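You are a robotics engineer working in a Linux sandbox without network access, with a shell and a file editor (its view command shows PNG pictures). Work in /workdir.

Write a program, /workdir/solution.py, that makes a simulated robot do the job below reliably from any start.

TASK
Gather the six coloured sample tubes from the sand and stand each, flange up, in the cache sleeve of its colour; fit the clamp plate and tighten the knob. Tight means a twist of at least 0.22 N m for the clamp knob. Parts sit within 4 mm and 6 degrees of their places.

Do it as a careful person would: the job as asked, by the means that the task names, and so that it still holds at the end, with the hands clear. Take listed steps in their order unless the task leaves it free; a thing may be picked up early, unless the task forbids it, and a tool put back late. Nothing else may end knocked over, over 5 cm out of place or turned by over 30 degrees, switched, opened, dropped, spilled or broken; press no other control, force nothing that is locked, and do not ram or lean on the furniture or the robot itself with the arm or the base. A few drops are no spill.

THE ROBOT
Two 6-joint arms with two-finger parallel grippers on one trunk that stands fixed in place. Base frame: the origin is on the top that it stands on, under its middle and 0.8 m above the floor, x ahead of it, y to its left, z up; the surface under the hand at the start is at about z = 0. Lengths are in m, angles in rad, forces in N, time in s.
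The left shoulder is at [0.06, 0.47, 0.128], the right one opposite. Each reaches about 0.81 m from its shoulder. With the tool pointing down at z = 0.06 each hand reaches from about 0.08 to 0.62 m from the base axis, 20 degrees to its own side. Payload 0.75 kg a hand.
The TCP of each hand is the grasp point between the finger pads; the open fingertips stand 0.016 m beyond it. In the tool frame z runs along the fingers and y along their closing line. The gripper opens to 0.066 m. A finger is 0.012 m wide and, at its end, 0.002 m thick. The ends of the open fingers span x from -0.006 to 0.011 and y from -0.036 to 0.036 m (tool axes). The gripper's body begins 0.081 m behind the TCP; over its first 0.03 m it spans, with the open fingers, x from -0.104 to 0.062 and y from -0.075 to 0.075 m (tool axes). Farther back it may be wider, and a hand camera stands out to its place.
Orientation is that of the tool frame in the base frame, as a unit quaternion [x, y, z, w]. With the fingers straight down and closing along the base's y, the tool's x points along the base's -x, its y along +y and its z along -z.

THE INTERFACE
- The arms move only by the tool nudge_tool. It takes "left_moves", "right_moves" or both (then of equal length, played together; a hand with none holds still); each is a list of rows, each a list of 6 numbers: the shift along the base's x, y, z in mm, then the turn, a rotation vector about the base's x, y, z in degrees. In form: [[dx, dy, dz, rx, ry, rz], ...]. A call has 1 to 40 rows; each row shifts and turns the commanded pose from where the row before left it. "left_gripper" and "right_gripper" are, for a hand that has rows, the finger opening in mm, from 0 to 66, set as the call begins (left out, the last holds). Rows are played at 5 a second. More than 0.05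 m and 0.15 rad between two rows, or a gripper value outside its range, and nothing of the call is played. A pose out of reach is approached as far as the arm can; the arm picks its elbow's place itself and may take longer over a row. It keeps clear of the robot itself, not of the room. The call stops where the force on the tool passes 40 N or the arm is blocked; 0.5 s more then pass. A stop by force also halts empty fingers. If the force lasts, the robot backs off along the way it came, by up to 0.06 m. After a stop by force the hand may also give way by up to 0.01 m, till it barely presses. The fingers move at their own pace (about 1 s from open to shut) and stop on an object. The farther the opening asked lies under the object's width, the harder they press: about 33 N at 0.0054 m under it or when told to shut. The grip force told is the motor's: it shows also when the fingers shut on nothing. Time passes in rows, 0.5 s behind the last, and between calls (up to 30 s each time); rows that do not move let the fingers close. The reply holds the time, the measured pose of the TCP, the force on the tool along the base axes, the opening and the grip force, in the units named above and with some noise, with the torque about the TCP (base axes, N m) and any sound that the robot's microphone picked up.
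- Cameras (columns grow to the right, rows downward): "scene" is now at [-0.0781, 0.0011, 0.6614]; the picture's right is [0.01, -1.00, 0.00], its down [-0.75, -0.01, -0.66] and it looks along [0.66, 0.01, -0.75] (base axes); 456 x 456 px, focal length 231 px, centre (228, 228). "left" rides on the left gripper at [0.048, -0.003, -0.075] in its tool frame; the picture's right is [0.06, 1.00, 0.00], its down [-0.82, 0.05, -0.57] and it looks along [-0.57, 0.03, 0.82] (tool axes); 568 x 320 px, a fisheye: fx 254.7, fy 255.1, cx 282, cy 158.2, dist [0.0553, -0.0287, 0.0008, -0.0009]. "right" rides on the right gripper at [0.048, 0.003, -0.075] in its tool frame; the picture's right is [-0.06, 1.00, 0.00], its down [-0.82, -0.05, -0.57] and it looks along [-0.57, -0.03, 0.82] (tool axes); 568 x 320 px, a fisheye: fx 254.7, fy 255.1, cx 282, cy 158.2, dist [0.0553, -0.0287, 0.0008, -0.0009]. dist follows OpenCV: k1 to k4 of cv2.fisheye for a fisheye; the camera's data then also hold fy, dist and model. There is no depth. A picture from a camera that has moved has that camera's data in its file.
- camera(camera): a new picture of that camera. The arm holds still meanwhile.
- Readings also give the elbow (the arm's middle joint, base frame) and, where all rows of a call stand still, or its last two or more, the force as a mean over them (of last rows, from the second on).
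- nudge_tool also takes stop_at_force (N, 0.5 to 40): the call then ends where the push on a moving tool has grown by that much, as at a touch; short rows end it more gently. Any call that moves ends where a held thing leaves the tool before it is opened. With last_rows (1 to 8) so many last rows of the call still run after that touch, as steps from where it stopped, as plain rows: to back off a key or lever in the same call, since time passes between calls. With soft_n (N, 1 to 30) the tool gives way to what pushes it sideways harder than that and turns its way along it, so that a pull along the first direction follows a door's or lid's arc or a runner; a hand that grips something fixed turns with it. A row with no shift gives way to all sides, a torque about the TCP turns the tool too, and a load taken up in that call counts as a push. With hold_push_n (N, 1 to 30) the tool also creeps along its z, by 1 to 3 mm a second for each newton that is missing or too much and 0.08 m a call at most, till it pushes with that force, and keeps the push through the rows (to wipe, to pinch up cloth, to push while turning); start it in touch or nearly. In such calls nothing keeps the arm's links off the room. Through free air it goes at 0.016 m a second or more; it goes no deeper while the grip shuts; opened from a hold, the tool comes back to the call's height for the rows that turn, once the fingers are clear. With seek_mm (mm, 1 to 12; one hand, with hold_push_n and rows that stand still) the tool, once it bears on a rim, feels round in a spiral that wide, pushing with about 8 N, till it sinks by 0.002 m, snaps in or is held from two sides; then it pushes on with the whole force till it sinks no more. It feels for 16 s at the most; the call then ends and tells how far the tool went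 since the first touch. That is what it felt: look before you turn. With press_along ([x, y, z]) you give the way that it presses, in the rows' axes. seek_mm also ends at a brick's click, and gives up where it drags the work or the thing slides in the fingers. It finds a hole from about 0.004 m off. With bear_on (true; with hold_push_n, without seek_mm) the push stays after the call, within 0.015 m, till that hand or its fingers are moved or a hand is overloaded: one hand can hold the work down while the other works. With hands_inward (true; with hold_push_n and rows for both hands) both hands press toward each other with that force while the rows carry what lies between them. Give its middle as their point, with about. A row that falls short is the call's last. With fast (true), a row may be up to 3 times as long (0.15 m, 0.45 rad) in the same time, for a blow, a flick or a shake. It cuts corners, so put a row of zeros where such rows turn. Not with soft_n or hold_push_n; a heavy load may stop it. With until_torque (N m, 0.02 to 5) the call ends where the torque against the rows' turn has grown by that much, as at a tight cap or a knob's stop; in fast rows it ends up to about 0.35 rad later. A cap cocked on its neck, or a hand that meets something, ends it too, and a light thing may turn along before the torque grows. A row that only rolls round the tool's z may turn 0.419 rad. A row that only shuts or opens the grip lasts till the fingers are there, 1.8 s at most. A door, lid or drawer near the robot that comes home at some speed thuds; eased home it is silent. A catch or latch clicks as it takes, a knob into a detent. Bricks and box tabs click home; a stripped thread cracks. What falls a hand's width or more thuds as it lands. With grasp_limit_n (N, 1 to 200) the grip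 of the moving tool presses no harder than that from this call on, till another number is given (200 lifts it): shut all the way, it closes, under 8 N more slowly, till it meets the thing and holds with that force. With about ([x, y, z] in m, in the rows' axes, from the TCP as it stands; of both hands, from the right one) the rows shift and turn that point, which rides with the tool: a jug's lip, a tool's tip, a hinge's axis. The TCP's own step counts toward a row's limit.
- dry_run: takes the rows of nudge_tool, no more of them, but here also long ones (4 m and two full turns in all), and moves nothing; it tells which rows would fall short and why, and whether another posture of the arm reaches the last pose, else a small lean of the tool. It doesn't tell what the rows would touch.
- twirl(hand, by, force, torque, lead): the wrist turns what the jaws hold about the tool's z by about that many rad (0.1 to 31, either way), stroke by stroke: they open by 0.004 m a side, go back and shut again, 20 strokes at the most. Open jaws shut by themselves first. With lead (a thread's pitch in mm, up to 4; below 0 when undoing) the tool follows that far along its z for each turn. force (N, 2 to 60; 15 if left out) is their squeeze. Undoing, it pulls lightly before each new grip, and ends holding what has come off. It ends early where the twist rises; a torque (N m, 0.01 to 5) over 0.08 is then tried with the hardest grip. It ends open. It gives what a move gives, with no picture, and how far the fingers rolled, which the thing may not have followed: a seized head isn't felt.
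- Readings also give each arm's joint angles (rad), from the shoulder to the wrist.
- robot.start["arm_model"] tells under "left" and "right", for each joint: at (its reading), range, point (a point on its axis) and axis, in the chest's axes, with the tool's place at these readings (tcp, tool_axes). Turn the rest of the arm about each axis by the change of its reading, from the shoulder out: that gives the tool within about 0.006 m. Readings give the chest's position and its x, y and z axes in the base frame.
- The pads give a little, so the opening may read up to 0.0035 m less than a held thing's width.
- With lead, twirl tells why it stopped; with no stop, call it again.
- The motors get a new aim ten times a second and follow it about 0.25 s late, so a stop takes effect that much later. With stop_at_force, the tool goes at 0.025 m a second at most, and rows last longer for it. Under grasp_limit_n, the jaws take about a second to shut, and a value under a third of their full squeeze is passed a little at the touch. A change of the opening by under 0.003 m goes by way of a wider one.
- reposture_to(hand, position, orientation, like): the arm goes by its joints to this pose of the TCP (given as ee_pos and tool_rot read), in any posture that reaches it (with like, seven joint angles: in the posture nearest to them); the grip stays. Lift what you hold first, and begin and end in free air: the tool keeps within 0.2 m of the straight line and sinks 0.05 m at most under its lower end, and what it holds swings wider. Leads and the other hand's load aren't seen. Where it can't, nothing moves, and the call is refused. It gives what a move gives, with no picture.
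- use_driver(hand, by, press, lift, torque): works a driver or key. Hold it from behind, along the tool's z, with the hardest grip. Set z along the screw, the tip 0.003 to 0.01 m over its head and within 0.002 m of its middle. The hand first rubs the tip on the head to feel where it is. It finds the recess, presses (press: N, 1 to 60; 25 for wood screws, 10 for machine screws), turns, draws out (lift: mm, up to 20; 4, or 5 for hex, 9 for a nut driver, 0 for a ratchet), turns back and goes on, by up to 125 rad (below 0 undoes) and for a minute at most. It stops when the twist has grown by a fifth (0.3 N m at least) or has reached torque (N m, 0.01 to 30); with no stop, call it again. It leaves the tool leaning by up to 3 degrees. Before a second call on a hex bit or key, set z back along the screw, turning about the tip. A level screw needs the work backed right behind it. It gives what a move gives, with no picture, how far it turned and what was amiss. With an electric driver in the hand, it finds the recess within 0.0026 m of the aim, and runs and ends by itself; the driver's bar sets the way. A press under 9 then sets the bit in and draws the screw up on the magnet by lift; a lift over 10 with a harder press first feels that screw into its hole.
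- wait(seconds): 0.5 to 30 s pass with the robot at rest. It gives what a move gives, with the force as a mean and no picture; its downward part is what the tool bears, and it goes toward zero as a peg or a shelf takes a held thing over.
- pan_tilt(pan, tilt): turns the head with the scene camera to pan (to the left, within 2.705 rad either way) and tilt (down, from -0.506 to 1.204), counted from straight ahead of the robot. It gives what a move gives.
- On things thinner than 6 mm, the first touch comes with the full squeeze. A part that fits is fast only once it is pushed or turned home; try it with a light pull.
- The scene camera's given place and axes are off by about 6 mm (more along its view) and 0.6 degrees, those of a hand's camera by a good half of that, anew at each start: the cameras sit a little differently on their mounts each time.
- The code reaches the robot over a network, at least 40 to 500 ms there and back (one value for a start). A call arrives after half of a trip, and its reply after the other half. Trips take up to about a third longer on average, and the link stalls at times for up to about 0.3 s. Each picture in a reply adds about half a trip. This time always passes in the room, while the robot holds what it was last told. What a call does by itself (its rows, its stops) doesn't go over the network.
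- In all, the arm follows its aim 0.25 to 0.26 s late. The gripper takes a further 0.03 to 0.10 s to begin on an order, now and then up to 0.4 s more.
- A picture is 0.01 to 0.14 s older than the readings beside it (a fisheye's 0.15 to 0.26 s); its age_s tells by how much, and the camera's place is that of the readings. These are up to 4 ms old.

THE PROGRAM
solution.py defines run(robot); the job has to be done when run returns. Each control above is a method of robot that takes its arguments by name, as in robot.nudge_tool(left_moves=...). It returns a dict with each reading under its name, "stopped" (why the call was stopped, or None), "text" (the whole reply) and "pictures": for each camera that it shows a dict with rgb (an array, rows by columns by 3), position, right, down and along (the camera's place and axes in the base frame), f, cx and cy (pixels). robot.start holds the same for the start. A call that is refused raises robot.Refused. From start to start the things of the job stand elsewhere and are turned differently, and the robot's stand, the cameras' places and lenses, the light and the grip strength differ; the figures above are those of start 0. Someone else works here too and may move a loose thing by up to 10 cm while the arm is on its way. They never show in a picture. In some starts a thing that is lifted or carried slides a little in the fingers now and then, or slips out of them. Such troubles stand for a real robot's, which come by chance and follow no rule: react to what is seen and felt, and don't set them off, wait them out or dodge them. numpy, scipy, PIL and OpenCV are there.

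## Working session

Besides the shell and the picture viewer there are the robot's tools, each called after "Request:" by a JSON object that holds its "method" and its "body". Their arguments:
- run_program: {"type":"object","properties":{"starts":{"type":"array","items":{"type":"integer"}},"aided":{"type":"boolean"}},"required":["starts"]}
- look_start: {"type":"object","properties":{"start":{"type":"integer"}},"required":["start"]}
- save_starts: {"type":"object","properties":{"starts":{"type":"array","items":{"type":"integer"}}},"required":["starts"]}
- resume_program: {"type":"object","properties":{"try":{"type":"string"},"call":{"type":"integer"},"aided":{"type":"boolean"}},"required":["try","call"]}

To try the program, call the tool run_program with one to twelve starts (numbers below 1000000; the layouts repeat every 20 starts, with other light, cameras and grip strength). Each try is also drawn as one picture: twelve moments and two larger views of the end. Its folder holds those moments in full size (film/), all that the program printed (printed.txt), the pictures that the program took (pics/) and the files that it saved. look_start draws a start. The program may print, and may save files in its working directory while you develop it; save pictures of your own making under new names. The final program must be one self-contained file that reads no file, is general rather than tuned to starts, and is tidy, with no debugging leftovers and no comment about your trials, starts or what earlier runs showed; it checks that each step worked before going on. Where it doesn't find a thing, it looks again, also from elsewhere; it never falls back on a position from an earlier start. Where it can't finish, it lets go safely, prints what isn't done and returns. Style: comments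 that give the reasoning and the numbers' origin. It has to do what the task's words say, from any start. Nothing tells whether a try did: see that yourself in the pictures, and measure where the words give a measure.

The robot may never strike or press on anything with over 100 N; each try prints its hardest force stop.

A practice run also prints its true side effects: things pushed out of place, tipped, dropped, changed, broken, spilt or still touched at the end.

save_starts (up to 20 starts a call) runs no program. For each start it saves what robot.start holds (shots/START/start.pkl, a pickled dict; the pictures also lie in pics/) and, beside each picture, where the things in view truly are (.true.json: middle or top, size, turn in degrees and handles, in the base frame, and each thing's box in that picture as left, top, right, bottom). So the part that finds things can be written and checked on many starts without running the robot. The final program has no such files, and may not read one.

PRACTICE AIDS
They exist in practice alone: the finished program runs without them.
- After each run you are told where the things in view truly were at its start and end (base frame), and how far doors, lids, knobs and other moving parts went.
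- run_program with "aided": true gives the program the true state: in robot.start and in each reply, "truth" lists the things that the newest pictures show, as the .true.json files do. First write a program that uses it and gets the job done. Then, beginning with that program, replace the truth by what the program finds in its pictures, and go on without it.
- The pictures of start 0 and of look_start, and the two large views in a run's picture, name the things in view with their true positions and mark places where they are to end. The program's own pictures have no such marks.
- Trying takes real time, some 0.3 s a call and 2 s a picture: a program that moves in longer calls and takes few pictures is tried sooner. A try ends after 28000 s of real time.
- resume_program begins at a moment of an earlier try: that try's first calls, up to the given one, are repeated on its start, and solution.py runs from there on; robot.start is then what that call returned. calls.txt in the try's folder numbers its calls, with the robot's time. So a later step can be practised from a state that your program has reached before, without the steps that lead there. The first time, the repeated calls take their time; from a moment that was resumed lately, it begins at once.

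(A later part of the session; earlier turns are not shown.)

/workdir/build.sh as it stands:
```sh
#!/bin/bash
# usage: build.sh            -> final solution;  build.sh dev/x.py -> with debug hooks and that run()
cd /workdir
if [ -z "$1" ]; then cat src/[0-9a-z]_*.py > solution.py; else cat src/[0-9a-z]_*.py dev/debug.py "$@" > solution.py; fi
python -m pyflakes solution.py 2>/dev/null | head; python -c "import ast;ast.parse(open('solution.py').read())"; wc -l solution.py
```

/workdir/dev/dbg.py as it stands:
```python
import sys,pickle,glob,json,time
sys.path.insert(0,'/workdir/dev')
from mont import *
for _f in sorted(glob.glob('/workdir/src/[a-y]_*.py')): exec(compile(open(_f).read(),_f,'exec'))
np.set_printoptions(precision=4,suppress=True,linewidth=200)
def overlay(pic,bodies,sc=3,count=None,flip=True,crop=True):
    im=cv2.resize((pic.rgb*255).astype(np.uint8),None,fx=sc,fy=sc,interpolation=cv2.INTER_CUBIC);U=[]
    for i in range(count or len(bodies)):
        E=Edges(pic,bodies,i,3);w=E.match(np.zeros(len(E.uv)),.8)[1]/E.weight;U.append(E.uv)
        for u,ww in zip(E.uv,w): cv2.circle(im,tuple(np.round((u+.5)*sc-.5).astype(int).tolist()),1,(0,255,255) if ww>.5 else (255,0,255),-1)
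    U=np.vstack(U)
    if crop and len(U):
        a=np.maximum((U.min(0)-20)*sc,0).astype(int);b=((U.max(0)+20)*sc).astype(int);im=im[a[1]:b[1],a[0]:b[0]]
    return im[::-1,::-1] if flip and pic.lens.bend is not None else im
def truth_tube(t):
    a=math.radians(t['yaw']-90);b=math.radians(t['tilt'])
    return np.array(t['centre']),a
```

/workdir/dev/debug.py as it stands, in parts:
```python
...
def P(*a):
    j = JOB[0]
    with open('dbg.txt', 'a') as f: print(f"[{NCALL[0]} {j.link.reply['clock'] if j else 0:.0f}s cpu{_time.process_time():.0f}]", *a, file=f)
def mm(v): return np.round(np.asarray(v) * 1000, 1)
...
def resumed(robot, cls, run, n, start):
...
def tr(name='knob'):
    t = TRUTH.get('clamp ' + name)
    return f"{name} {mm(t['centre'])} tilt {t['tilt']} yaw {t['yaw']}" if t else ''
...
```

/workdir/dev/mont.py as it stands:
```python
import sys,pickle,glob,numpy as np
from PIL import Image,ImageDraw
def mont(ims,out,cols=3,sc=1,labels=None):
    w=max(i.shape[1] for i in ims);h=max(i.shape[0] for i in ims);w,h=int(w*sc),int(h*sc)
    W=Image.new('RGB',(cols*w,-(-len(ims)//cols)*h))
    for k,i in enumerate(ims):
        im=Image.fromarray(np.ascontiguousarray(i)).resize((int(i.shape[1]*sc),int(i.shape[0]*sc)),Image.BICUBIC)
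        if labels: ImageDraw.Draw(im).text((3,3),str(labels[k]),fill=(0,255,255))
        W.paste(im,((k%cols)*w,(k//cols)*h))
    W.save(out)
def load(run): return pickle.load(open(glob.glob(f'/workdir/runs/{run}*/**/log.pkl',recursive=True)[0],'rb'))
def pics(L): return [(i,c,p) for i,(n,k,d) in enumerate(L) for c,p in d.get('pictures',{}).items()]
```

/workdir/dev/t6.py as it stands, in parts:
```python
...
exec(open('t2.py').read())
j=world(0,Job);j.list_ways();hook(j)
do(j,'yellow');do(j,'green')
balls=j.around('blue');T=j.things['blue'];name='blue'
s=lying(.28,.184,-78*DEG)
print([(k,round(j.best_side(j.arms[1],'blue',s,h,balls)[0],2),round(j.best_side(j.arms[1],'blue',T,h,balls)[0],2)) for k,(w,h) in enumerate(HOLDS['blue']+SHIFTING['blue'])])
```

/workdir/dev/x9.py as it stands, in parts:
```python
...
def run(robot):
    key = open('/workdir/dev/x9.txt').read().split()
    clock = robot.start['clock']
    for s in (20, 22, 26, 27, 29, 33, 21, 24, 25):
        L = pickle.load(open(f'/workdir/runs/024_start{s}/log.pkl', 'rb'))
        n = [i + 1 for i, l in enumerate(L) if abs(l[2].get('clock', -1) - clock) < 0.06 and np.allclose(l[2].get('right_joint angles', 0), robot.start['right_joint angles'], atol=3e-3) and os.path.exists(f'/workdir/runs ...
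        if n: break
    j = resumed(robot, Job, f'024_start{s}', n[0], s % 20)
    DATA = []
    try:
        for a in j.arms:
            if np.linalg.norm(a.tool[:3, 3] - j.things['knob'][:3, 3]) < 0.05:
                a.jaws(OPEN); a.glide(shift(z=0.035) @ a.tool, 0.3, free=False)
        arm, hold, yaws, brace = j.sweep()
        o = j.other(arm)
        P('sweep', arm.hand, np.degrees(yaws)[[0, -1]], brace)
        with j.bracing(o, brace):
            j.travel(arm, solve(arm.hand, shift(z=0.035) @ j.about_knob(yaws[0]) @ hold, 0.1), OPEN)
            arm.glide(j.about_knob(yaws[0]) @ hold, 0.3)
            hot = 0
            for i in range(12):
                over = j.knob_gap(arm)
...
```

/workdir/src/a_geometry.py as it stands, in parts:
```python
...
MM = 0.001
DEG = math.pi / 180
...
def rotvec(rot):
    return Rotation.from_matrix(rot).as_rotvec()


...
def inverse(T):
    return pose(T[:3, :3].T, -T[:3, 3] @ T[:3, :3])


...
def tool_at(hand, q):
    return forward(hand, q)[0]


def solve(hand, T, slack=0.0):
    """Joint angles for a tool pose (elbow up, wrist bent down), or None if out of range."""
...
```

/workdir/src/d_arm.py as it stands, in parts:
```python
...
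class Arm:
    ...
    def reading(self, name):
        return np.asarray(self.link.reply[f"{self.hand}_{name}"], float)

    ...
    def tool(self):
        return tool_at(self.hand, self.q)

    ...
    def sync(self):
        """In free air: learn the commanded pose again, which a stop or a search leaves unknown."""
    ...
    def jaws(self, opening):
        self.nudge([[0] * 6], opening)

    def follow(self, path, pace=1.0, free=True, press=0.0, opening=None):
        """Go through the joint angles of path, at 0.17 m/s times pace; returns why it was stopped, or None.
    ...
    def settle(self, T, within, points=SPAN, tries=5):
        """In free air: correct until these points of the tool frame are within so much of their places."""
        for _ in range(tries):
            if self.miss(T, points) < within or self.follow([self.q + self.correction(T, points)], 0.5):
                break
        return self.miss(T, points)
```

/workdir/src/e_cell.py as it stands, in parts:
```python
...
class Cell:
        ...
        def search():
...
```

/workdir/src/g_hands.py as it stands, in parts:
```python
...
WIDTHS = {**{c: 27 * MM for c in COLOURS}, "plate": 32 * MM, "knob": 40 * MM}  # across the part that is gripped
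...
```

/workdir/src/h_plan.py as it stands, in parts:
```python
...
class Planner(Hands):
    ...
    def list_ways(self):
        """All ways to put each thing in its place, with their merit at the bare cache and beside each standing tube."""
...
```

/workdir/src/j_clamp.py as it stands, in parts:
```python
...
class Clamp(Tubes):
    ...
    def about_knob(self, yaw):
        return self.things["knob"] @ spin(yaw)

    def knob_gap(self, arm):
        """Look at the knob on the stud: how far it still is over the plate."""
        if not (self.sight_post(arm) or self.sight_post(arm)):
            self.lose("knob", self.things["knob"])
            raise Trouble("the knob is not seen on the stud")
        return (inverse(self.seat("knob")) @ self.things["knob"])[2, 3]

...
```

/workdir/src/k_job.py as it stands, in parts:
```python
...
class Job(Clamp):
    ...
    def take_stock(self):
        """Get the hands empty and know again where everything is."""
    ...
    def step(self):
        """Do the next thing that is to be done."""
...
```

Request:
{"method": "resume_program", "body": {"try": "024_start29", "call": 444, "aided": true}}

```text
start 29: the program crashed; ended at 1542 s after 0 calls; force stops 0; side effects: none; picture: runs/025_start29/film.png
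truly, at the start (base frame, m): red sample tube middle [0.212, -0.089, 0.016], turned 0.0 degrees; yellow sample tube middle [0.414, -0.38, 0.016], turned 72.0 degrees; green sample tube middle [0.23, 0.134, 0.016], turned -168.0 degrees; blue sample tube middle [0.369, -0.265, 0.016], turned 84.0 degrees; orange sample tube middle [0.319, -0.129, 0.016], turned 36.0 degrees; purple sample tube middle [0.406, 0.27, 0.016], turned -66.0 degrees; clamp plate middle [0.409, 0.132, 0.054], turned -90.0 degrees; clamp knob middle [0.327, 0.052, 0.042], turned -90.0 degrees; sample cache middle [0.4, 0.021, 0.134], turned -90.0 degrees; crust crumb middle [0.294, -0.046, 0.003], turned -38.0 degrees; crust crumb middle [0.257, -0.085, 0.004], turned -38.0 degrees; crust crumb middle [0.254, -0.129, 0.004], turned 0.0 degrees; crust crumb middle [0.311, -0.194, 0.003], turned -60.0 degrees; flat pebble middle [0.429, -0.16, 0.008], turned -107.0 degrees; crust crumb middle [0.327, -0.21, 0.003], turned 70.0 degrees; crust crumb middle [0.284, -0.202, 0.004], turned 28.0 degrees
truly, at the end (base frame, m): red sample tube middle [0.349, -0.035, 0.128], turned 75.0 degrees; yellow sample tube middle [0.439, -0.087, 0.128], turned 160.0 degrees; green sample tube middle [0.469, -0.036, 0.128], turned 0.0 degrees; blue sample tube middle [0.44, 0.017, 0.128], turned -17.0 degrees; orange sample tube middle [0.379, -0.087, 0.128], turned 169.0 degrees; purple sample tube middle [0.379, 0.017, 0.128], turned -28.0 degrees; clamp plate middle [0.409, -0.035, 0.235], turned -121.0 degrees; clamp knob middle [0.396, 0.012, 0.241], turned 120.0 degrees; near front castor brake middle [0.296, 0.436, 0.115], turned to -0.0 degrees (shut 0.0, open 22.0); sample cache middle [0.4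, 0.021, 0.134], turned -90.0 degrees; near front castor fork middle [0.349, 0.475, 0.117], turned to 0.0 degrees (shut 0.0, open 360.0); near front castor wheel middle [0.324, 0.456, 0.06], turned to -0.0 degrees (shut 0.0, open 360.0); flat pebble middle [0.429, -0.16, 0.008], turned -107.0 degrees; speckled stone middle [0.279, 0.381, 0.017], turned -60.0 degrees; pebble middle [0.239, 0.357, 0.008], turned -62.0 degrees; pebble middle [0.26, 0.359, 0.006], turned -55.0 degrees
truly, parts that move: near front castor brake turns from 0 (shut) to 22 (open) degrees: -0 at the start, -0 to -0 on the way, -0 at the end; near front castor fork turns from 0 (shut) to 360 (open) degrees: 0 at the start, 0 to 0 on the way, 0 at the end; near front castor wheel turns from 0 (shut) to 360 (open) degrees: -0 at the start, -0 to -0 on the way, -0 at the end
Traceback (most recent call last):
  File "solution.py", line 2227, in run
    j = resumed(robot, Job, f'024_start{s}', n[0], s % 20)
                                             ~^^^
IndexError: list index out of range
```

```bash
cd /workdir; for s in 20 22 26 27 29 33; do echo $s $(grep -h "checkpoint.*step done [678]" runs/024_start$s/dbg.txt | awk '{print $5":"$8}' | head -5); done
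python - <<'EOF'
p='/workdir/dev/x9.py'
s=open(p).read()
a=s.index("    clock = robot"); b=s.index("    DATA = []")
s=s[:a]+"    s = int(key[2])\n    j = resumed(robot, Job, f'024_start{s}', int(key[3]), s % 20)\n"+s[b:]
a=s.index("        for a in j.arms:\n"); b=s.index("        arm, hold, yaws, brace")
s=s[:a]+'''        j.list_ways()
        for _ in range(8):
            try:
                if 'knob' not in j.done: j.step()
            except Trouble: j.take_stock()
'''+s[b:]
s=s.replace("            hot = 0\n","""            hot = 0
            while j.knob_gap(arm) > 1.3 * MM:
                arm.settle(j.about_knob(yaws[0]) @ hold, 2 * MM, tries=2)
                arm.jaws(0)
                out, back = ([solve(arm.hand, j.about_knob(yaw) @ h, 0.15) for yaw in yaws] for h in (inverse(j.about_knob(yaws[0])) @ arm.tool, hold))
                arm.follow(out[1:], 0.7, free=False)
                P('COARSE', tr(), tr('plate'), 'oF', o.reading('ft_force'), mm(o.tool[:3, 3]))
                arm.jaws(WIDTHS['knob'] + 18 * MM)
                arm.sync()
                arm.follow(back[::-1])
""")
open(p,'w').write(s)
EOF
```

```text
20 211:6 238:7 282:8
22 216:6 249:7 272:8 596:7 600:7
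26 218:6 255:7 279:8
27 214:6 241:7 271:8 590:7 594:7
29 224:6 252:7 274:8 579:7 585:7
33 217:6 244:7 266:8
```

```bash
cd /workdir && echo "0 30 29 252" > dev/x9.txt && ./build.sh dev/x9.py
```

```text
2271 solution.py
```

Request:
{"method": "resume_program", "body": {"try": "024_start29", "call": 252, "aided": true}}

```text
start 29: the program ran to its end; ended at 2277 s after 497 calls; force stops 0; side effects: none; picture: runs/026_start29/film.png
truly, at the start (base frame, m): red sample tube middle [0.212, -0.089, 0.016], turned 0.0 degrees; yellow sample tube middle [0.414, -0.38, 0.016], turned 72.0 degrees; green sample tube middle [0.23, 0.134, 0.016], turned -168.0 degrees; blue sample tube middle [0.369, -0.265, 0.016], turned 84.0 degrees; orange sample tube middle [0.319, -0.129, 0.016], turned 36.0 degrees; purple sample tube middle [0.406, 0.27, 0.016], turned -66.0 degrees; clamp plate middle [0.409, 0.132, 0.054], turned -90.0 degrees; clamp knob middle [0.327, 0.052, 0.042], turned -90.0 degrees; sample cache middle [0.4, 0.021, 0.134], turned -90.0 degrees; crust crumb middle [0.294, -0.046, 0.003], turned -38.0 degrees; crust crumb middle [0.257, -0.085, 0.004], turned -38.0 degrees; crust crumb middle [0.254, -0.129, 0.004], turned 0.0 degrees; crust crumb middle [0.311, -0.194, 0.003], turned -60.0 degrees; flat pebble middle [0.429, -0.16, 0.008], turned -107.0 degrees; crust crumb middle [0.327, -0.21, 0.003], turned 70.0 degrees; crust crumb middle [0.284, -0.202, 0.004], turned 28.0 degrees
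truly, at the end (base frame, m): red sample tube middle [0.346, -0.039, 0.127], turned 69.0 degrees; yellow sample tube middle [0.432, -0.1, 0.127], turned 154.0 degrees; blue sample tube middle [0.443, 0.003, 0.127], turned -23.0 degrees; orange sample tube middle [0.372, -0.094, 0.128], turned 163.0 degrees; purple sample tube middle [0.382, 0.009, 0.127], turned -33.0 degrees; clamp plate middle [0.406, -0.046, 0.235], turned -126.0 degrees; clamp knob middle [0.406, -0.045, 0.257], turned -65.0 degrees; near front castor brake middle [0.296, 0.436, 0.115], turned to -0.0 degrees (shut 0.0, open 22.0); near front castor fork middle [0.349, 0.475, 0.117], turned to 0.0 degrees (shut 0.0, open 360.0); near front castor wheel middle [0.324, 0.456, 0.06], turned to -0.0 degrees (shut 0.0, open 360.0); tube cap middle [0.234, -0.598, 0.195], turned -80.0 degrees; speckled stone middle [0.279, 0.381, 0.017], turned -60.0 degrees; pebble middle [0.239, 0.357, 0.008], turned -62.0 degrees; pebble middle [0.217, 0.343, 0.004], turned -64.0 degrees; pebble middle [0.22, 0.377, 0.006], turned -56.0 degrees; crust crumb middle [0.254, -0.253, 0.003], turned 88.0 degrees
truly, parts that move: near front castor brake turns from 0 (shut) to 22 (open) degrees: -0 at the start, -0 to -0 on the way, -0 at the end; near front castor fork turns from 0 (shut) to 360 (open) degrees: 0 at the start, 0 to 0 on the way, 0 at the end; near front castor wheel turns from 0 (shut) to 360 (open) degrees: -0 at the start, -0 to -0 on the way, -0 at the end
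Not done: the knob is not tight.
```

```bash
cd /workdir; d=$(ls -d runs/* | tail -1); echo $d; grep -E "STROKE|COARSE|sweep|TROUBLE|STOPPED|TEXT|follow left" $d/dbg.txt | tail -42 | cut -c1-420
```

```text
runs/026_start29
[461 1450s cpu106]  follow left to [395.  46. 279.] d [ 13  48 -12   9 -34  -9] e [ 1 -5 10  2 -9 -1] mm [-0.6  0.1 -0.6] w 57.8 F [-0.7 -0.1 -1.8] M [-0.13 -0.01  0.01] sag [ 1 17 18 -4 -3 -4]
[463 1457s cpu109]  follow left to [401.  25. 253.] d [ 25  71 -21  -6 -53   6] e [ 0 -3  9 -1 -8 -5] mm [ 0.2  0.8 -0.9] w 57.8 F [-2.2  2.9 -3.3] M [-0.08 -0.09  0.03] sag [ 1 16 21 -6 -4 -6]
[465 1461s cpu109]  follow left to [401.  25. 313.] d [   0   37 -256  -39  204   93] e [ 0 -7 11  1 -5  5] mm [-0.8  1.1 -0.1] w 37.9 F [-6.1  5.  -6.1] M [-0.06 -0.08  0.15] sag [ 0 13 25 -5 -4 -3]
[467 1477s cpu117]  follow left to [410. -32. 318.] d [  189    66   -43  -466  -260 -2451] e [-3  2  0 12 -3 -3] mm [ 0.6 -0.5 -1. ] w 38.1 F [-2.4  4.8 -2. ] M [-0.03 -0.06 -0.05] sag [-1 15 24 -1 -5 -2]
[469 1480s cpu118]  follow left to [410. -33. 297.] d [  3 -13  81 -17 -60  10] e [-1 10 -1  1 -1 -1] mm [ 1.5 -1.2 -5.3] w 38.1 F [ 2.4 -2.  -2. ] M [-0.08 -0.02 -0.06] sag [-2 21 24 -1 -6 -3]
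[471 1483s cpu118]  follow left to [411. -32. 297.] d [-1 -9  0  0  3  1] e [ 1  3  0  2  2 -1] mm [-0.5 -0.5 -2.3] w 38.1 F [ 1.3 -0.1 -1.2] M [-0.02  0.01 -0.05] sag [-1 23 25 -1 -6 -3]
[472 1485s cpu118]  follow left to [411. -32. 297.] d [-1 -2 -2  0 -1  1] e [ 1  1 -2  3 -1 -1] mm [-0.7 -1.2  0.3] w 38.1 F [ 2.2 -3.   1.3] M [ 0.07  0.05 -0.01] sag [-1 24 23 -1 -6 -3]
[473 1486s cpu118]  follow left to [411. -32. 297.] d [-2 -1  2  0  2  0] e [ 2 -1  5  2  2  2] mm [-1.7 -0.1 -2.2] w 38.1 F [-2.   2.  -4.4] M [-0.1  -0.03 -0.01] sag [ 1 24 26  0 -4 -2]
[474 1489s cpu118]  follow left to [411. -32. 282.] d [ -1 -10  64 -12 -65  13] e [-1  1 -6 -4 -2  4] mm [ 1.5 -0.3  2.6] w 38.1 F [ 5.2 -7.6  3.9] M [0.15 0.14 0.02] sag [ 1 24 26  0 -4 -2]
[476 1492s cpu119]  follow left to [411. -32. 276.] d [  1  -5  34   1 -21  -9] e [-1  0 -4  8  2 -3] mm [-0.4 -0.4  1.7] w 38.1 F [ 1.8 -1.9  0. ] M [0.11 0.   0.02] sag [ 1 24 26  0 -4 -2]
[479 1497s cpu120]  follow left to [382.   3. 317.] d [  12 -158  104   -6   57    7] e [ -1  -1 -14  -1   6   0] mm [0.9 0.3 6. ] w 66.0 F [ 3.2 -4.6  3. ] M [ 0.05  0.01 -0.02] sag [ 0 21 20 -1 -4 -2]
[480 1497s cpu122] sweep right [110. -10.] [[-0.159  -0.9855 -0.0591  0.4147]
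[481 1509s cpu125]  follow left to [415.  84. 105.] d [-285  286   99  452  306 1834] e [-3  1 -8  2 -2 -5] mm [ 2.7 -0.7  2. ] w 0.1 F [ 0.8 -0.8  0.3] M [ 0.02  0.11 -0.07] sag [-2 22 15 -1 -7 -5]
[482 1512s cpu125]  follow left to [415.  84.  55.] d [   3   53   90   21 -127  -46] e [ 0 -3 -2  3 -4  1] mm [ 1.1 -1.4  2.6] w 0.1 F [ 1.3 -2.2  1. ] M [ 0.01 -0.1  -0.01] sag [-2 20 13  1 -9 -4]
[483 1514s cpu125]  follow left to [415.  84.  55.] d [ 0  3  3 -2  3 -1] e [ 0 -3  7 -3  4 -1] mm [-1.9  1.9 -1. ] w 0.1 F [-3.7  2.5 -0.8] M [-0.05 -0.08 -0.02] sag [-2 18 17  0 -5 -4]
[484 1516s cpu126]  follow left to [415.  84.  55.] d [ 0  2 -7  2 -5  1] e [ 2 -2  0  0  0 -1] mm [-0.4 -0.9  1.4] w 0.1 F [-4.2  4.1 -0.3] M [-0.03 -0.1  -0.01] sag [-2 17 17  0 -5 -5]
[485 1518s cpu126]  follow left to [415.  84.  43.] d [ -2  19  15   6 -28 -11] e [ 0 -1 -8  6  3 -3] mm [ 0.9 -2.1  3.1] w 0.1 F [-2.8  2.3  2.4] M [-0.12 -0.08  0.  ] sag [-2 17 17  0 -5 -5]
[486 1520s cpu126]  follow left to [416.  82.  46.] d [0 0 0 0 0 0] e [ -1   1   3  18 -35 -14] mm [ 4.2 -4.8  0.5] w 0.1 F [-1.   2.6 16.2] M [ 0.17  0.2  -0.02] sag [-2 17 17  0 -5 -5]
[493 1542s cpu128] COARSE knob [409. -35. 264.] tilt 0 yaw -1.0 plate [408. -35. 235.] tilt 0 yaw -120.0 oF [-4.1  4.2 15.9] [420.   77.6  46.2]
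[500 1562s cpu128] COARSE knob [409. -35. 264.] tilt 0 yaw -124.0 plate [408. -35. 235.] tilt 0 yaw -120.0 oF [-4.2  4.8 16.2] [420.   77.6  46.2]
[507 1583s cpu129] COARSE knob [409. -35. 264.] tilt 0 yaw 117.0 plate [408. -36. 235.] tilt 0 yaw -120.0 oF [-3.8  4.6 15.3] [420.2  77.5  46.3]
[513 1603s cpu129] COARSE knob [409. -35. 263.] tilt 0 yaw -3.0 plate [408. -36. 235.] tilt 0 yaw -120.0 oF [-3.4  4.9 14.5] [420.2  77.5  46.3]
[519 1622s cpu130] COARSE knob [409. -35. 263.] tilt 0 yaw -123.0 plate [408. -36. 235.] tilt 0 yaw -120.0 oF [-3.9  4.  16. ] [420.   77.3  46.4]
[524 1639s cpu130] COARSE knob [409. -35. 262.] tilt 0 yaw 118.0 plate [408. -36. 235.] tilt 0 yaw -120.0 oF [-3.   3.8 14.2] [420.   77.3  46.4]
[529 1656s cpu131] COARSE knob [409. -35. 262.] tilt 0 yaw -2.0 plate [408. -36. 235.] tilt 0 yaw -120.0 oF [-3.4  4.3 14.6] [420.4  77.1  46.4]
[534 1673s cpu131] COARSE knob [409. -36. 262.] tilt 0 yaw -122.0 plate [408. -36. 235.] tilt 0 yaw -120.0 oF [-2.4  3.2 14.4] [420.4  77.1  46.4]
[539 1691s cpu132] COARSE knob [409. -36. 261.] tilt 0 yaw 118.0 plate [408. -36. 235.] tilt 0 yaw -120.0 oF [-2.7  4.4 15.1] [420.4  77.1  46.4]
[544 1709s cpu133] COARSE knob [409. -36. 261.] tilt 0 yaw -2.0 plate [408. -36. 235.] tilt 0 yaw -120.0 oF [-3.4  4.1 13.3] [420.4  77.1  46.4]
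[549 1726s cpu133] COARSE knob [409. -36. 260.] tilt 0 yaw -122.0 plate [408. -36. 235.] tilt 0 yaw -120.0 oF [-3.5  3.3 14.9] [420.4  77.1  46.4]
[554 1743s cpu133] COARSE knob [409. -36. 260.] tilt 0 yaw 120.0 plate [408. -36. 235.] tilt 0 yaw -120.0 oF [-0.7  2.1 14. ] [420.7  76.9  46.5]
[559 1760s cpu134] COARSE knob [409. -36. 259.] tilt 0 yaw 0.0 plate [408. -36. 235.] tilt 0 yaw -120.0 oF [-2.9  2.6 12.9] [420.7  76.9  46.5]
[564 1778s cpu134] COARSE knob [409. -36. 259.] tilt 0 yaw -119.0 plate [408. -36. 235.] tilt 0 yaw -120.0 oF [-2.7  2.5 13.8] [421.   76.7  46.6]
[569 1795s cpu135] COARSE knob [409. -36. 259.] tilt 0 yaw 122.0 plate [408. -36. 235.] tilt 0 yaw -120.0 oF [-1.9  2.2 13.9] [421.   76.7  46.6]
[574 1812s cpu135] COARSE knob [409. -36. 258.] tilt 0 yaw 3.0 plate [408. -36. 235.] tilt 0 yaw -120.0 oF [-1.7  3.  14. ] [421.   76.7  46.6]
[602 1884s cpu136] STROKE 0 over 1.1 [2, 7, -3, 6, 3, 6, -2, 2, 1, 1, -2, 5, 2, 2, -8, 4, -1, 9, 6, 12, 7, 3, 3, 5] rel [123, 123, 123, 123, 123, 123, 123, 123, 123, 123, 123, 123, 123, 123, 123, 123, 123, 123, 123, 123, 123, 123, 123, 123] plate [409. -36. 235.] tilt 0 yaw -120.0 w 57.8 oF [-1.1  2.9 12.8] [421.   76.7  46.6]
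[631 1960s cpu137] STROKE 1 over 1.2 [11, -13, 17, 4, 12, 4, 17, 9, 17, 1, 7, -9, -8, -6, -6, 4, 3, 11, 14, 15, 6, 9, 9, 6] rel [117, 112, 108, 103, 98, 93, 88, 83, 78, 73, 68, 63, 58, 52, 47, 43, 38, 32, 28, 23, 17, 13, 7, 2] plate [409. -36. 235.] tilt 0 yaw -120.0 w 37.6 oF [-2.1  3.1 13. ] [421.2  76.6  46.6]
[660 2037s cpu138] STROKE 2 over 0.7 [14, 16, 25, 16, 14, 19, 9, 13, -1, 17, -2, 5, 6, 14, 5, -2, 6, -14, 13, 17, -3, 12, 13, 14] rel [358, 353, 348, 343, 338, 333, 328, 323, 318, 313, 308, 303, 299, 294, 289, 284, 279, 274, 269, 264, 259, 254, 249, 244] plate [409. -37. 235.] tilt 0 yaw -121.0 w 37.5 oF [-0.4  1.9 11.8] [422.3  75.9  46.8]
[689 2113s cpu139] STROKE 3 over 0.4 [14, 19, 15, -1, 10, 16, 10, 9, 17, 2, 8, 8, 7, -8, 2, 2, 8, 10, -14, 10, 13, 13, 22, 14] rel [238, 234, 229, 224, 218, 214, 209, 204, 199, 193, 189, 184, 179, 174, 169, 163, 159, 153, 148, 144, 139, 134, 129, 123] plate [409. -37. 235.] tilt 0 yaw -121.0 w 37.8 oF [-0.2  1.3 13.3] [422.3  75.9  46.8]
[718 2191s cpu139] STROKE 4 over -0.0 [16, 23, 27, 26, 14, -3, 37, 46, 14, 61, 49, 18, 41, 27, 52, 33, 33, 15, 36, 36, 37, 35, 30, 39] rel [119, 114, 110, 105, 100, 95, 91, 86, 82, 78, 74, 71, 67, 67, 66, 66, 66, 65, 66, 66, 66, 65, 65, 65] plate [403. -37. 236.] tilt 1 yaw -122.0 w 34.5 oF [-0.5 -0.2 12.1] [422.6  74.7  47.7]
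[740 2250s cpu140] STROKE 5 over 0.0 [70, 36, 17, 39, 35, 47, 18, 39, 44, 1, 41, 31, 32, 68, 44, 41] rel [65, 64, 64, 64, 64, 63, 64, 63, 63, 63, 63, 62, 62, 62, 61, 61] plate [397. -43. 237.] tilt 2 yaw -126.0 w 34.9 oF [ 3.6 -3.5 11.7] [422.7  73.3  47.1]
[747 2265s cpu140]  follow left to [415.  84. 105.] d [ -2 -74 -92 -58 217  85] e [ 0  6  4 -2 -2 -1] mm [-0.5  0.9 -4.7] w 0.1 F [-0.8  1.3 -0.9] M [ 0.01 -0.08  0.04] sag [-2 17 17  0 -5 -5]
[748 2271s cpu140]  follow left to [250. 330. 300.] d [  -80  -876   385  -323   648 -2073] e [  2 -14  -1   2  -1   6] mm [-2.3  0.6  3.6] w 0.1 F [-0.4  1.4  0.3] M [ 0.05  0.1  -0.03] sag [-1  8 15  1 -4 -1]
```

```bash
cd /workdir/dev && cat > t10.py <<'EOF'
exec(open('/workdir/dev/dbg.py').read())
D=pickle.load(open(f'/workdir/runs/{sys.argv[1]}/data.pkl','rb'))
for i,rows in enumerate(D):
    print('stroke',i)
    for r in rows:
        T,G=tool_at('right',r['q']),tool_at('right',r['goal'])
        rv=np.degrees(rotvec(T[:3,:3]@G[:3,:3].T))
        if i in map(int,sys.argv[2].split(',')): print(f"{r['k']:3d} e",((r['q']-r['goal'])*1000).round().astype(int),'rv',rv.round(1),'d',((T-G)[:3,3]*1000).round(1),'M',r['M'],'F',r['F'],'w',round(r['w']*1000,1),round((r['knob']['yaw']-r['plate']['yaw'])%360),'q5',r['q'][4].round(2))
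EOF
python t10.py 026_start29 3,4
```

```text
stroke 0
stroke 1
stroke 2
stroke 3
  1 e [-1  2 -5  0  4 -2] rv [ 0.1 -0.1  0.2] d [ 0.5 -0.3  0.6] M [-0.05  0.07  0.14] F [3.1 0.9 0.4] w 37.8 238 q5 1.33
  2 e [-1  6 -9  0  9 -2] rv [-0.1 -0.   0.4] d [ 0.1  0.2 -0.1] M [-0.13  0.1   0.19] F [2.8 1.4 3.1] w 37.8 234 q5 1.23
  3 e [ -3   7 -13   1  12   0] rv [0.  0.1 0.3] d [ 1.3 -0.2  0.9] M [-0.11 -0.04  0.15] F [5.2 1.4 3.4] w 37.8 229 q5 1.14
  4 e [ -2   6 -11  -3  10   2] rv [-0.2  0.   0.2] d [ 1.2 -0.3  0.5] M [-0.08 -0.05 -0.01] F [-0.6 -2.1 -0.2] w 37.8 224 q5 1.04
  5 e [-3  4 -7  2  5 -2] rv [0.1 0.1 0.1] d [ 1.3 -0.1  0.3] M [-0.31  0.02  0.1 ] F [2.5 1.1 3.1] w 37.8 218 q5 0.94
  6 e [ -3   7 -12   2  14  -4] rv [-0.1  0.1  0.5] d [0.7 0.5 0.1] M [-0.03  0.03  0.16] F [ 1.3 -0.4  0.4] w 37.8 214 q5 0.86
  7 e [-3  5 -5 10  4 -8] rv [0.2 0.2 0.2] d [ 1.   0.6 -0.3] M [-0.43  0.02  0.1 ] F [5.2 3.1 3.4] w 37.8 209 q5 0.76
  8 e [-5  6 -8  7  9 -8] rv [-0.   0.2  0.3] d [ 1.8 -0.1 -0.3] M [-0.42  0.1   0.09] F [1.6 0.8 1.4] w 37.8 204 q5 0.68
  9 e [-4  5 -7 10  6 -8] rv [0.1 0.2 0.2] d [1.3 0.4 0.2] M [-0.29  0.03  0.17] F [1.8 0.5 0. ] w 37.8 199 q5 0.61
 10 e [-1  5 -8 -3  3  4] rv [-0.   0.  -0.1] d [1.4 0.9 0.1] M [-0.42  0.03  0.02] F [3.1 3.  2.3] w 37.8 193 q5 0.55
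 11 e [-2  5 -7  1  1 -1] rv [ 0.1 -0.  -0.1] d [1.8 0.7 0.4] M [-0.09 -0.1   0.08] F [-0.5 -0.9  0.1] w 37.8 189 q5 0.51
 12 e [-5  4 -6  9 -1 -9] rv [ 0.2 -0.  -0.1] d [2.4 0.  0.7] M [-0.06 -0.38  0.08] F [ 1.5  1.3 -0.7] w 37.8 184 q5 0.49
 13 e [-3  2 -1  4 -7 -7] rv [ 0.2 -0.3  0.1] d [1.5 0.5 0.3] M [-0.15 -0.24  0.07] F [ 0.3 -0.2 -0.5] w 37.8 179 q5 0.5
 14 e [-3  4 -6 -1 -1  2] rv [ 0.2 -0.1 -0.2] d [2.1 0.2 0.6] M [-0.12 -0.46 -0.08] F [-1.8 -2.4  0.5] w 37.8 174 q5 0.55
 15 e [ -1   3  -1 -10  -7  12] rv [ 0.3 -0.2 -0.2] d [1.8 0.7 0.1] M [-0.15 -0.41  0.02] F [1.  1.7 0.5] w 37.8 169 q5 0.61
 16 e [ -2   5 -10  -1   4   6] rv [ 0.3  0.  -0.5] d [2.  0.5 1. ] M [-0.11 -0.51  0.02] F [-1.7 -2.7  0.4] w 37.8 163 q5 0.7
 17 e [-4  5 -7 -2  0  3] rv [ 0.2 -0.1 -0.3] d [2.5 0.2 0.8] M [-0.23 -0.33  0.08] F [ 1.9 -0.5  0.8] w 37.8 159 q5 0.78
 18 e [ -4   6 -11   2   3  -1] rv [ 0.2  0.  -0.4] d [2.7 0.2 1. ] M [-0.22 -0.29  0.1 ] F [ 0.  -2.4  0. ] w 37.8 153 q5 0.87
 19 e [ -5   6 -11   2   6   2] rv [ 0.2  0.1 -0.6] d [ 2.9 -0.6  0.4] M [-0.6  -0.18 -0.14] F [0.9 2.8 2.9] w 37.8 148 q5 0.96
 20 e [-5  5 -9  3  1 -1] rv [ 0.2  0.  -0.3] d [ 2.5 -0.   0.6] M [-0.28 -0.25  0.1 ] F [ 0.3 -3.3  0.3] w 37.8 144 q5 1.05
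 21 e [-4  3 -5  2 -2  0] rv [ 0.3  0.  -0.2] d [ 2.1 -0.1  0.3] M [-0.35 -0.18  0.13] F [-0.9 -3.  -0.7] w 37.8 139 q5 1.15
 22 e [-7  2 -4  3 -4  1] rv [ 0.4  0.1 -0.2] d [ 2.9 -0.8  0.4] M [-0.37 -0.23  0.13] F [-0.4 -3.7  0.1] w 37.8 134 q5 1.24
 23 e [-6  1 -2  3 -4  4] rv [ 0.5  0.  -0.3] d [ 2.4 -0.6 -0. ] M [-0.35 -0.16  0.22] F [ 0.5 -5.4  0.2] w 37.8 129 q5 1.34
 24 e [ -6   5 -10   4   4   6] rv [ 0.5  0.1 -0.7] d [ 2.8 -1.2 -0. ] M [-0.36 -0.06  0.14] F [ 0.5 -0.9  0.5] w 37.8 123 q5 1.45
stroke 4
  1 e [ 0  2 -9 -3  6  2] rv [-0.  -0.2  0.2] d [ 0.2 -0.2  1.5] M [-0.29  0.15  0.16] F [3.2 2.4 2.3] w 37.8 119 q5 1.33
  2 e [ -3   7 -12   2  12  -2] rv [0.  0.1 0.4] d [ 0.9 -0.2  0.5] M [-0.1   0.04  0.23] F [4.6 0.5 3.6] w 37.8 114 q5 1.24
  3 e [ -4   6 -10   2  13  -5] rv [0.  0.1 0.5] d [ 0.8 -0.4  0.3] M [-0.01  0.13  0.27] F [ 1.1 -0.9 -0.3] w 37.8 110 q5 1.14
  4 e [ -3   7 -14  -1  13  -2] rv [-0.1 -0.1  0.5] d [1.  0.1 1.1] M [-0.17  0.11  0.26] F [ 1.7 -0.8  0.8] w 37.7 105 q5 1.05
  5 e [-3  3 -5  5  5 -8] rv [ 0.2 -0.1  0.3] d [ 1.2 -0.1  0.6] M [0.11 0.02 0.14] F [-2.3 -1.1 -0.5] w 37.7 100 q5 0.94
  6 e [ -2   4 -10  -6   8   0] rv [-0.2 -0.2  0.2] d [ 1.4 -0.1  0.8] M [-0.32  0.03 -0.03] F [ 0.6 -0.4  0.2] w 37.7 95 q5 0.86
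  7 e [ -3   4  -6   5   6 -10] rv [ 0.  -0.2  0.4] d [1.1 0.1 0.3] M [-0.33  0.21  0.37] F [3.7 0.7 2.3] w 37.7 91 q5 0.77
  8 e [ -3   5  -8   4  10 -10] rv [-0.1 -0.1  0.5] d [1.  0.2 0.2] M [-0.29  0.27  0.46] F [ 2.7 -0.8  2.1] w 37.7 86 q5 0.69
  9 e [ -4   4  -7   5   6 -14] rv [-0.1 -0.3  0.4] d [ 1.7 -0.   0.7] M [-0.03 -0.34  0.14] F [-2.4 -2.5  0.1] w 37.7 82 q5 0.61
 10 e [ -3   5 -10   2   8 -13] rv [-0.3 -0.3  0.4] d [1.4 0.4 0.8] M [ 0.01 -0.13  0.61] F [ 1.6 -0.6 -0.5] w 37.7 78 q5 0.55
 11 e [ -3   6 -14   6  11 -16] rv [-0.4 -0.2  0.5] d [1.6 0.9 1.2] M [-0.32 -0.09  0.49] F [2.5 0.1 1.5] w 37.8 74 q5 0.52
 12 e [ -3   8 -11   2   7 -14] rv [-0.5 -0.3  0.3] d [ 2.2  0.8 -0.2] M [-0.68 -0.1   0.18] F [2.1 2.3 2.7] w 37.7 71 q5 0.5
 13 e [  0   2  -3  -2  -5 -11] rv [-0.1 -0.6  0.4] d [0.9 1.1 1.2] M [-0.47 -0.19  0.41] F [3.1 3.6 0.3] w 38.1 67 q5 0.51
 14 e [ -4   8  -8  -2 -10  -7] rv [ 0.1 -0.5  0.2] d [3.4 1.6 0.2] M [-0.2  -0.41  0.27] F [ 4.8  4.5 -0.8] w 38.4 67 q5 0.55
 15 e [ -5   8 -12   3  -9 -10] rv [ 0.3 -0.5  0.3] d [3.2 2.4 1.9] M [-0.16 -0.33  0.52] F [ 6.7  5.5 -0.4] w 38.2 66 q5 0.61
 16 e [ -5  10 -13   0 -10   2] rv [ 0.7 -0.2 -0. ] d [3.6 2.7 1.5] M [ 0.03 -0.29  0.33] F [5.3 4.4 0. ] w 37.5 66 q5 0.68
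 17 e [ -5   7 -10  -1 -18  -6] rv [ 0.5 -0.6  0.6] d [3.4 3.2 2.1] M [-0.17 -0.36  0.33] F [5.1 4.8 0.2] w 37.3 66 q5 0.76
 18 e [ -7   5  -8  -1 -21  -7] rv [ 0.6 -0.6  0.7] d [3.8 3.  2.4] M [-0.31 -0.4   0.15] F [ 4.4  3.5 -0.1] w 37.3 65 q5 0.85
 19 e [ -6   7  -9  -8 -20   3] rv [ 0.7 -0.7  0.4] d [4.4 3.2 1.9] M [-0.14 -0.31  0.36] F [5.9 4.2 0.1] w 36.2 66 q5 0.94
 20 e [-10   6  -9  -7 -22   0] rv [ 0.7 -0.7  0.4] d [6.  2.1 2.4] M [-0.31 -0.43  0.36] F [6.  2.3 0.2] w 35.4 66 q5 1.03
 21 e [-12   5  -8  -9 -19   6] rv [ 0.8 -0.8 -0. ] d [7.  0.5 2.6] M [-0.13 -0.12  0.37] F [7.9 5.8 0.5] w 35.7 66 q5 1.13
 22 e [-14   6 -13  -5 -13   4] rv [ 0.8 -0.6 -0.4] d [ 7.7 -0.6  2.9] M [-0.1  -0.13  0.35] F [7.7 4.7 1. ] w 35.7 65 q5 1.23
 23 e [-18   2  -8  -3 -15   5] rv [ 0.9 -0.5 -0.5] d [ 9.  -2.5  2.6] M [-0.03 -0.12  0.3 ] F [ 4.5 -0.6 -0.3] w 35.0 65 q5 1.33
 24 e [-23   0  -5  -2 -15   5] rv [ 0.9 -0.5 -0.7] d [10.9 -4.8  2.5] M [-0.16 -0.03  0.39] F [ 6.   1.7 -0.2] w 34.5 65 q5 1.43
stroke 5
```

```bash
cd /workdir/dev && cat > t11.py <<'EOF'
exec(open('/workdir/dev/dbg.py').read())
def jac(hand,q):
    T=tool_at(hand,q)
    return np.array([np.r_[(U-T)[:3,3],rotvec(U[:3,:3]@T[:3,:3].T)]/1e-6 for U in (tool_at(hand,q+d) for d in 1e-6*np.eye(6))]).T
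D=pickle.load(open(f'/workdir/runs/{sys.argv[1]}/data.pkl','rb'))
R=[r for rows in D for r in rows]
tau=np.array([jac('right',r['q']).T@np.r_[r['F'],r['M']] for r in R]);E=np.array([r['q']-r['goal'] for r in R])
for i in range(6):
    k,b=np.polyfit(E[:,i],tau[:,i],1);print(i,k.round(1),b.round(2),'resid',(tau[:,i]-k*E[:,i]-b).std().round(3),'e std',E[:,i].std().round(4))
K=np.array([80,80,80,10,10,10.])
for rows in D:
    G=np.array([r['goal'] for r in rows]);E=np.array([r['q']-r['goal'] for r in rows])
    dq=np.gradient(G,axis=0)/(-5*DEG)
    print('VW',((K*E*dq).sum(1)*100).round().astype(int))
    print('M ',np.array([r['M'][2]*100 for r in rows]).round().astype(int))
    print('rel',np.array([(r['knob']['yaw']-r['plate']['yaw'])%360 for r in rows]).astype(int))
print(dq.round(2))
EOF
python t11.py 026_start29
```

```text
0 71.3 -0.32 resid 0.556 e std 0.0048
1 114.2 -0.37 resid 0.927 e std 0.0039
2 173.4 0.9 resid 0.952 e std 0.0042
3 27.3 -0.3 resid 0.281 e std 0.0058
4 41.4 -0.24 resid 0.856 e std 0.0087
5 9.1 -0.22 resid 0.172 e std 0.0092
VW [147 112 101  89 102  96  55  45  98  91  80  72  -9 -20 -25 -30 -19 -32  14 -15  17  62 -26  29]
M  [ 2  7 -3  6  3  6 -2  2  1  1 -2  5  2  2 -8  4 -1  9  6 12  7  3  3  5]
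rel [123 123 123 123 123 123 123 123 123 123 123 123 123 123 123 123 123 123 123 123 123 123 123 123]
VW [  64  -43   80   95   69   52   73   66   30   60   55    4   20  -31  -40    5  -15  -32  -20  -32  -84  -33 -128  -61]
M  [ 11 -13  17   4  12   4  17   9  17   1   7  -9  -8  -6  -6   4   3  11  14  15   6   9   9   6]
rel [117 112 108 103  98  93  88  83  78  73  68  63  58  52  47  43  38  32  28  23  17  13   7   2]
VW [112 100 137  99  99  93  58  60  68  34  56 -13  18  -8 -10 -37 -47 -65 -40 -93 -91 -81 -95 -29]
M  [ 14  16  25  16  14  19   9  13  -1  17  -2   5   6  14   5  -2   6 -14  13  17  -3  12  13  14]
rel [358 353 348 343 338 333 328 323 318 313 308 303 299 294 289 284 279 274 269 264 259 254 249 244]
VW [  57  107  138  100   63  100   64   82   71    6   19   63   38  -12  -38  -50  -35  -58  -76  -65  -36  -28  -19 -128]
M  [ 14  19  15  -1  10  16  10   9  17   2   8   8   7  -8   2   2   8  10 -14  10  13  13  22  14]
rel [238 234 229 224 218 214 209 204 199 193 189 184 179 174 169 163 159 153 148 144 139 134 129 123]
VW [ 85 147 120 130  59  66  65  73  75  69  84  54  24  10   7 -40 -15  -7 -44 -39 -40 -98 -49 -16]
M  [16 23 27 26 14 -3 37 46 14 61 49 18 41 27 52 33 33 15 36 36 37 35 30 39]
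rel [119 114 110 105 100  95  91  86  82  78  74  71  67  67  66  66  66  65  66  66  66  65  65  65]
VW [114  93  99 154 114 131  71  77 113  54  60  17  65  41   3   7]
M  [70 36 17 39 35 47 18 39 44  1 41 31 32 68 44 41]
rel [65 64 64 64 64 63 64 63 63 63 63 62 62 62 61 61]
[[-0.13  0.64 -1.01  0.14  1.12 -0.41]
 [-0.14  0.61 -0.95  0.16  1.11 -0.46]
 [-0.18  0.55 -0.83  0.21  1.1  -0.57]
 [-0.22  0.49 -0.73  0.3   1.09 -0.7 ]
 [-0.26  0.44 -0.64  0.42  1.07 -0.86]
 [-0.3   0.39 -0.54  0.59  1.03 -1.05]
 [-0.33  0.33 -0.45  0.81  0.98 -1.3 ]
 [-0.37  0.27 -0.36  1.11  0.9  -1.62]
 [-0.39  0.21 -0.28  1.49  0.77 -2.01]
 [-0.41  0.14 -0.19  1.9   0.57 -2.43]
 [-0.43  0.07 -0.09  2.25  0.31 -2.78]
 [-0.43  0.   -0.    2.4   0.01 -2.93]
 [-0.43 -0.07  0.09  2.27 -0.3  -2.8 ]
 [-0.42 -0.13  0.18  1.93 -0.56 -2.45]
 [-0.4  -0.2   0.27  1.51 -0.76 -2.03]
 [-0.38 -0.23  0.31  1.31 -0.84 -1.82]]
```

```bash
cd /workdir/dev && python - <<'EOF'
import pickle,numpy as np
L=pickle.load(open('/workdir/runs/026_start29/log.pkl','rb'))
keys=set()
for n,k,r in L: keys|=set(r)
print(keys)
for n,k,r in L[-40:]:
    if n=='nudge_tool' and len(k.get('right_moves',[]))==1: print(k, r['text']);break
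# noise of the idle (bracing) arm's readings and the idle right arm
M=np.array([r['left_torque']+r['left_ft_force'] for n,k,r in L[360:470] if 'left_torque' in r]);print(np.diff(M,axis=0).std(0)/2**.5)
M=np.array([r['right_torque']+r['right_ft_force'] for n,k,r in L[215:233] if 'left_torque' in r]);print(np.diff(M,axis=0).std(0)/2**.5)
print([ (i,n) for i,(n,k,r) in enumerate(L) if n!='nudge_tool'][:60])
EOF
grep -n "wait" /workdir/dev/x[1-7].py | head
```

```text
{'right_grip_width', 'right_ee_pos', 'right_torque', 'left_ee_pos', 'left_joint angles', 'right_grip_force', 'right_mean force', 'truth', 'stopped', 'left_grip_force', 'left_tool_rot', 'head pan, tilt', 'right_joint angles', 'left_ft_force', 'taken', 'left_mean force', 'chest position', 'clock', "right joints allow a turn about the tool's z of", 'right_ft_force', 'left_grip_width', 'text', 'right_tool_rot', 'right_elbow', 'chest axes', 'left_torque', 'left_elbow', "left joints allow a turn about the tool's z of"}
{'right_moves': [[0, 0, 0, 0, 0, 0]], 'right_gripper': 58.0} clock: 2194.4
left_ee_pos: [0.4177, 0.0768, 0.0452]
left_tool_rot: [-0.643, 0.743, -0.125, -0.14]
left_ft_force: [0.9, -0.5, 10.4]
left_mean force: [1.1, -1.15, 10.71]
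left_torque: [-0.04, -0.02, -0.02]
left_grip_width: 0.0001
left_grip_force: 21.2
left_joint angles: [0.717, 0.567, 0.0, 1.408, 0.377, 0.983, 1.962]
left_elbow: [0.2212, 0.3333, 0.3486]
right_ee_pos: [0.4124, -0.0492, 0.2583]
right_tool_rot: [0.092, 0.901, -0.049, 0.421]
right_ft_force: [2.2, 2.4, 1.1]
right_mean force: [2.75, 2.44, 1.1]
right_torque: [-0.04, -0.1, 0.12]
right_grip_width: 0.0575
right_grip_force: 0.1
right_joint angles: [1.15, 0.508, 0.0, 0.977, -0.857, 1.471, 1.361]
right_elbow: [0.142, -0.2877, 0.3614]
right joints allow a turn about the tool's z of: [1.571, -4.363]
chest position: [0.0, -0.0002, 0.1279]
chest axes: [[1.0, 0.0, 0.0001], [0.0, 1.0, 0.0], [-0.0001, 0.0, 1.0]]
head pan, tilt: [-0.082, 0.997]
[0.02447508 0.0273597  0.0270446  0.48695174 0.53485921 0.63210909]
[0.01763834 0.01654119 0.01979057 0.45410932 0.74169007 0.45685367]
[(1, 'camera'), (3, 'camera'), (8, 'camera'), (10, 'camera'), (12, 'camera'), (17, 'camera'), (19, 'camera'), (21, 'camera'), (26, 'camera'), (28, 'camera'), (30, 'camera'), (35, 'camera'), (37, 'camera'), (39, 'camera'), (44, 'camera'), (46, 'camera'), (48, 'camera'), (53, 'camera'), (55, 'camera'), (57, 'camera'), (59, 'camera'), (61, 'camera'), (66, 'camera'), (68, 'camera'), (70, 'camera'), (75, 'camera'), (77, 'camera'), (79, 'camera'), (84, 'camera'), (86, 'camera'), (91, 'camera'), (93, 'camera'), (98, 'camera'), (100, 'camera'), (105, 'camera'), (107, 'camera'), (112, 'camera'), (114, 'camera'), (116, 'camera'), (121, 'camera'), (123, 'camera'), (125, 'camera'), (130, 'camera'), (132, 'camera'), (137, 'camera'), (139, 'camera'), (144, 'camera'), (146, 'camera'), (151, 'camera'), (153, 'camera'), (157, 'camera'), (159, 'camera'), (164, 'camera'), (166, 'camera'), (168, 'camera'), (173, 'camera'), (175, 'camera'),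 (177, 'camera'), (182, 'camera'), (184, 'camera')]
/workdir/dev/x7.py:14:                j.link.call('wait', seconds=.5)
```

```bash
cd /workdir/dev && cat > t12.py <<'EOF'
import glob,re,numpy as np,ast
for f in sorted(glob.glob('/workdir/runs/02[0-4]*/dbg.txt')):
    tw=[0.0]*24;prev=None;out=[];free=0;free1=0
    for l in open(f):
        m=re.search(r'\] stroke (\w+) (-?\d+) (-?\d+) (\w+) median \S+ (\[.*?\]) knob .* yaw (\S+)',l)
        if not m: continue
        r=ast.literal_eval(m[5]);yaw=float(m[6]);span=int(m[2])-int(m[3])
        turned=(prev-yaw)%360 if prev is not None else span;prev=yaw
        st=[];s1=[]
        for x in r:
            tw.append(x/100);s=np.convolve(np.array(tw)-np.median(tw),np.ones(5)/5,'valid');st.append(min(s[-1],s[-6]));s1.append(s[-1])
        if not st: continue
        if turned>=span-6 and not out: free=max(free,max(st));free1=max(free1,max(s1))
        else: out.append(f"{turned:.0f}/{span}:{max(st):.2f},{max(s1):.2f}")
    if prev is not None: print(f.split('/')[3],m and m[1],'median',np.median(tw).round(2),'free max',round(free,2),round(free1,2),out[:4])
EOF
python t12.py
```

```text
022_start10 None median 0.01 free max 0.05 0.08 ['98/105:0.01,0.04', '105/105:0.02,0.15', '20/105:0.15,0.28']
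022_start4 None median 0.07 free max 0.07 0.11 ['117/130:0.07,0.28', '1/130:0.07,0.36']
022_start6 None median 0.01 free max 0.06 0.09 ['87/95:0.01,0.05', '62/95:0.07,0.31']
024_start20 None median 0.02 free max 0.06 0.08 ['41/90:0.12,0.33']
024_start21 None median 0.04 free max 0.08 0.14 ['99/125:0.17,0.20', '2/125:0.20,0.34']
024_start22 None median 0.03 free max 0.06 0.09 ['84/105:0.06,0.13', '29/105:0.13,0.20', '22/105:0.16,0.19', '24/105:0.14,0.17']
024_start23 None median 0.02 free max 0.06 0.12 ['91/100:0.03,0.08', '88/100:0.06,0.08', '22/100:0.18,0.31']
024_start24 None median 0.04 free max 0.1 0.12 ['118/130:0.11,0.17', '1/130:0.21,0.37']
024_start25 None median 0.01 free max 0.05 0.1 ['88/105:0.08,0.21', '16/105:0.18,0.22']
024_start26 None median 0.01 free max 0.08 0.11 ['88/95:0.02,0.07', '90/95:0.05,0.06', '30/95:0.23,0.31']
024_start27 None median 0.09 free max 0.11 0.13 ['112/130:0.12,0.20', '26/130:0.20,0.23', '33/130:0.20,0.22', '8/155:0.19,0.21']
024_start28 None median 0.05 free max 0.08 0.13 ['11/105:0.17,0.19', '4/105:0.16,0.22', '3/105:0.20,0.29']
024_start29 None median 0.1 free max 0.1 0.13 ['70/125:0.14,0.21', '20/125:0.21,0.23', '31/125:0.14,0.19', '12/140:0.10,0.13']
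024_start30 None median 0.04 free max 0.08 0.11 ['92/105:0.05,0.32', '1/105:0.16,0.34']
024_start33 None median 0.06 free max 0.11 0.22 ['11/105:0.15,0.21']
```

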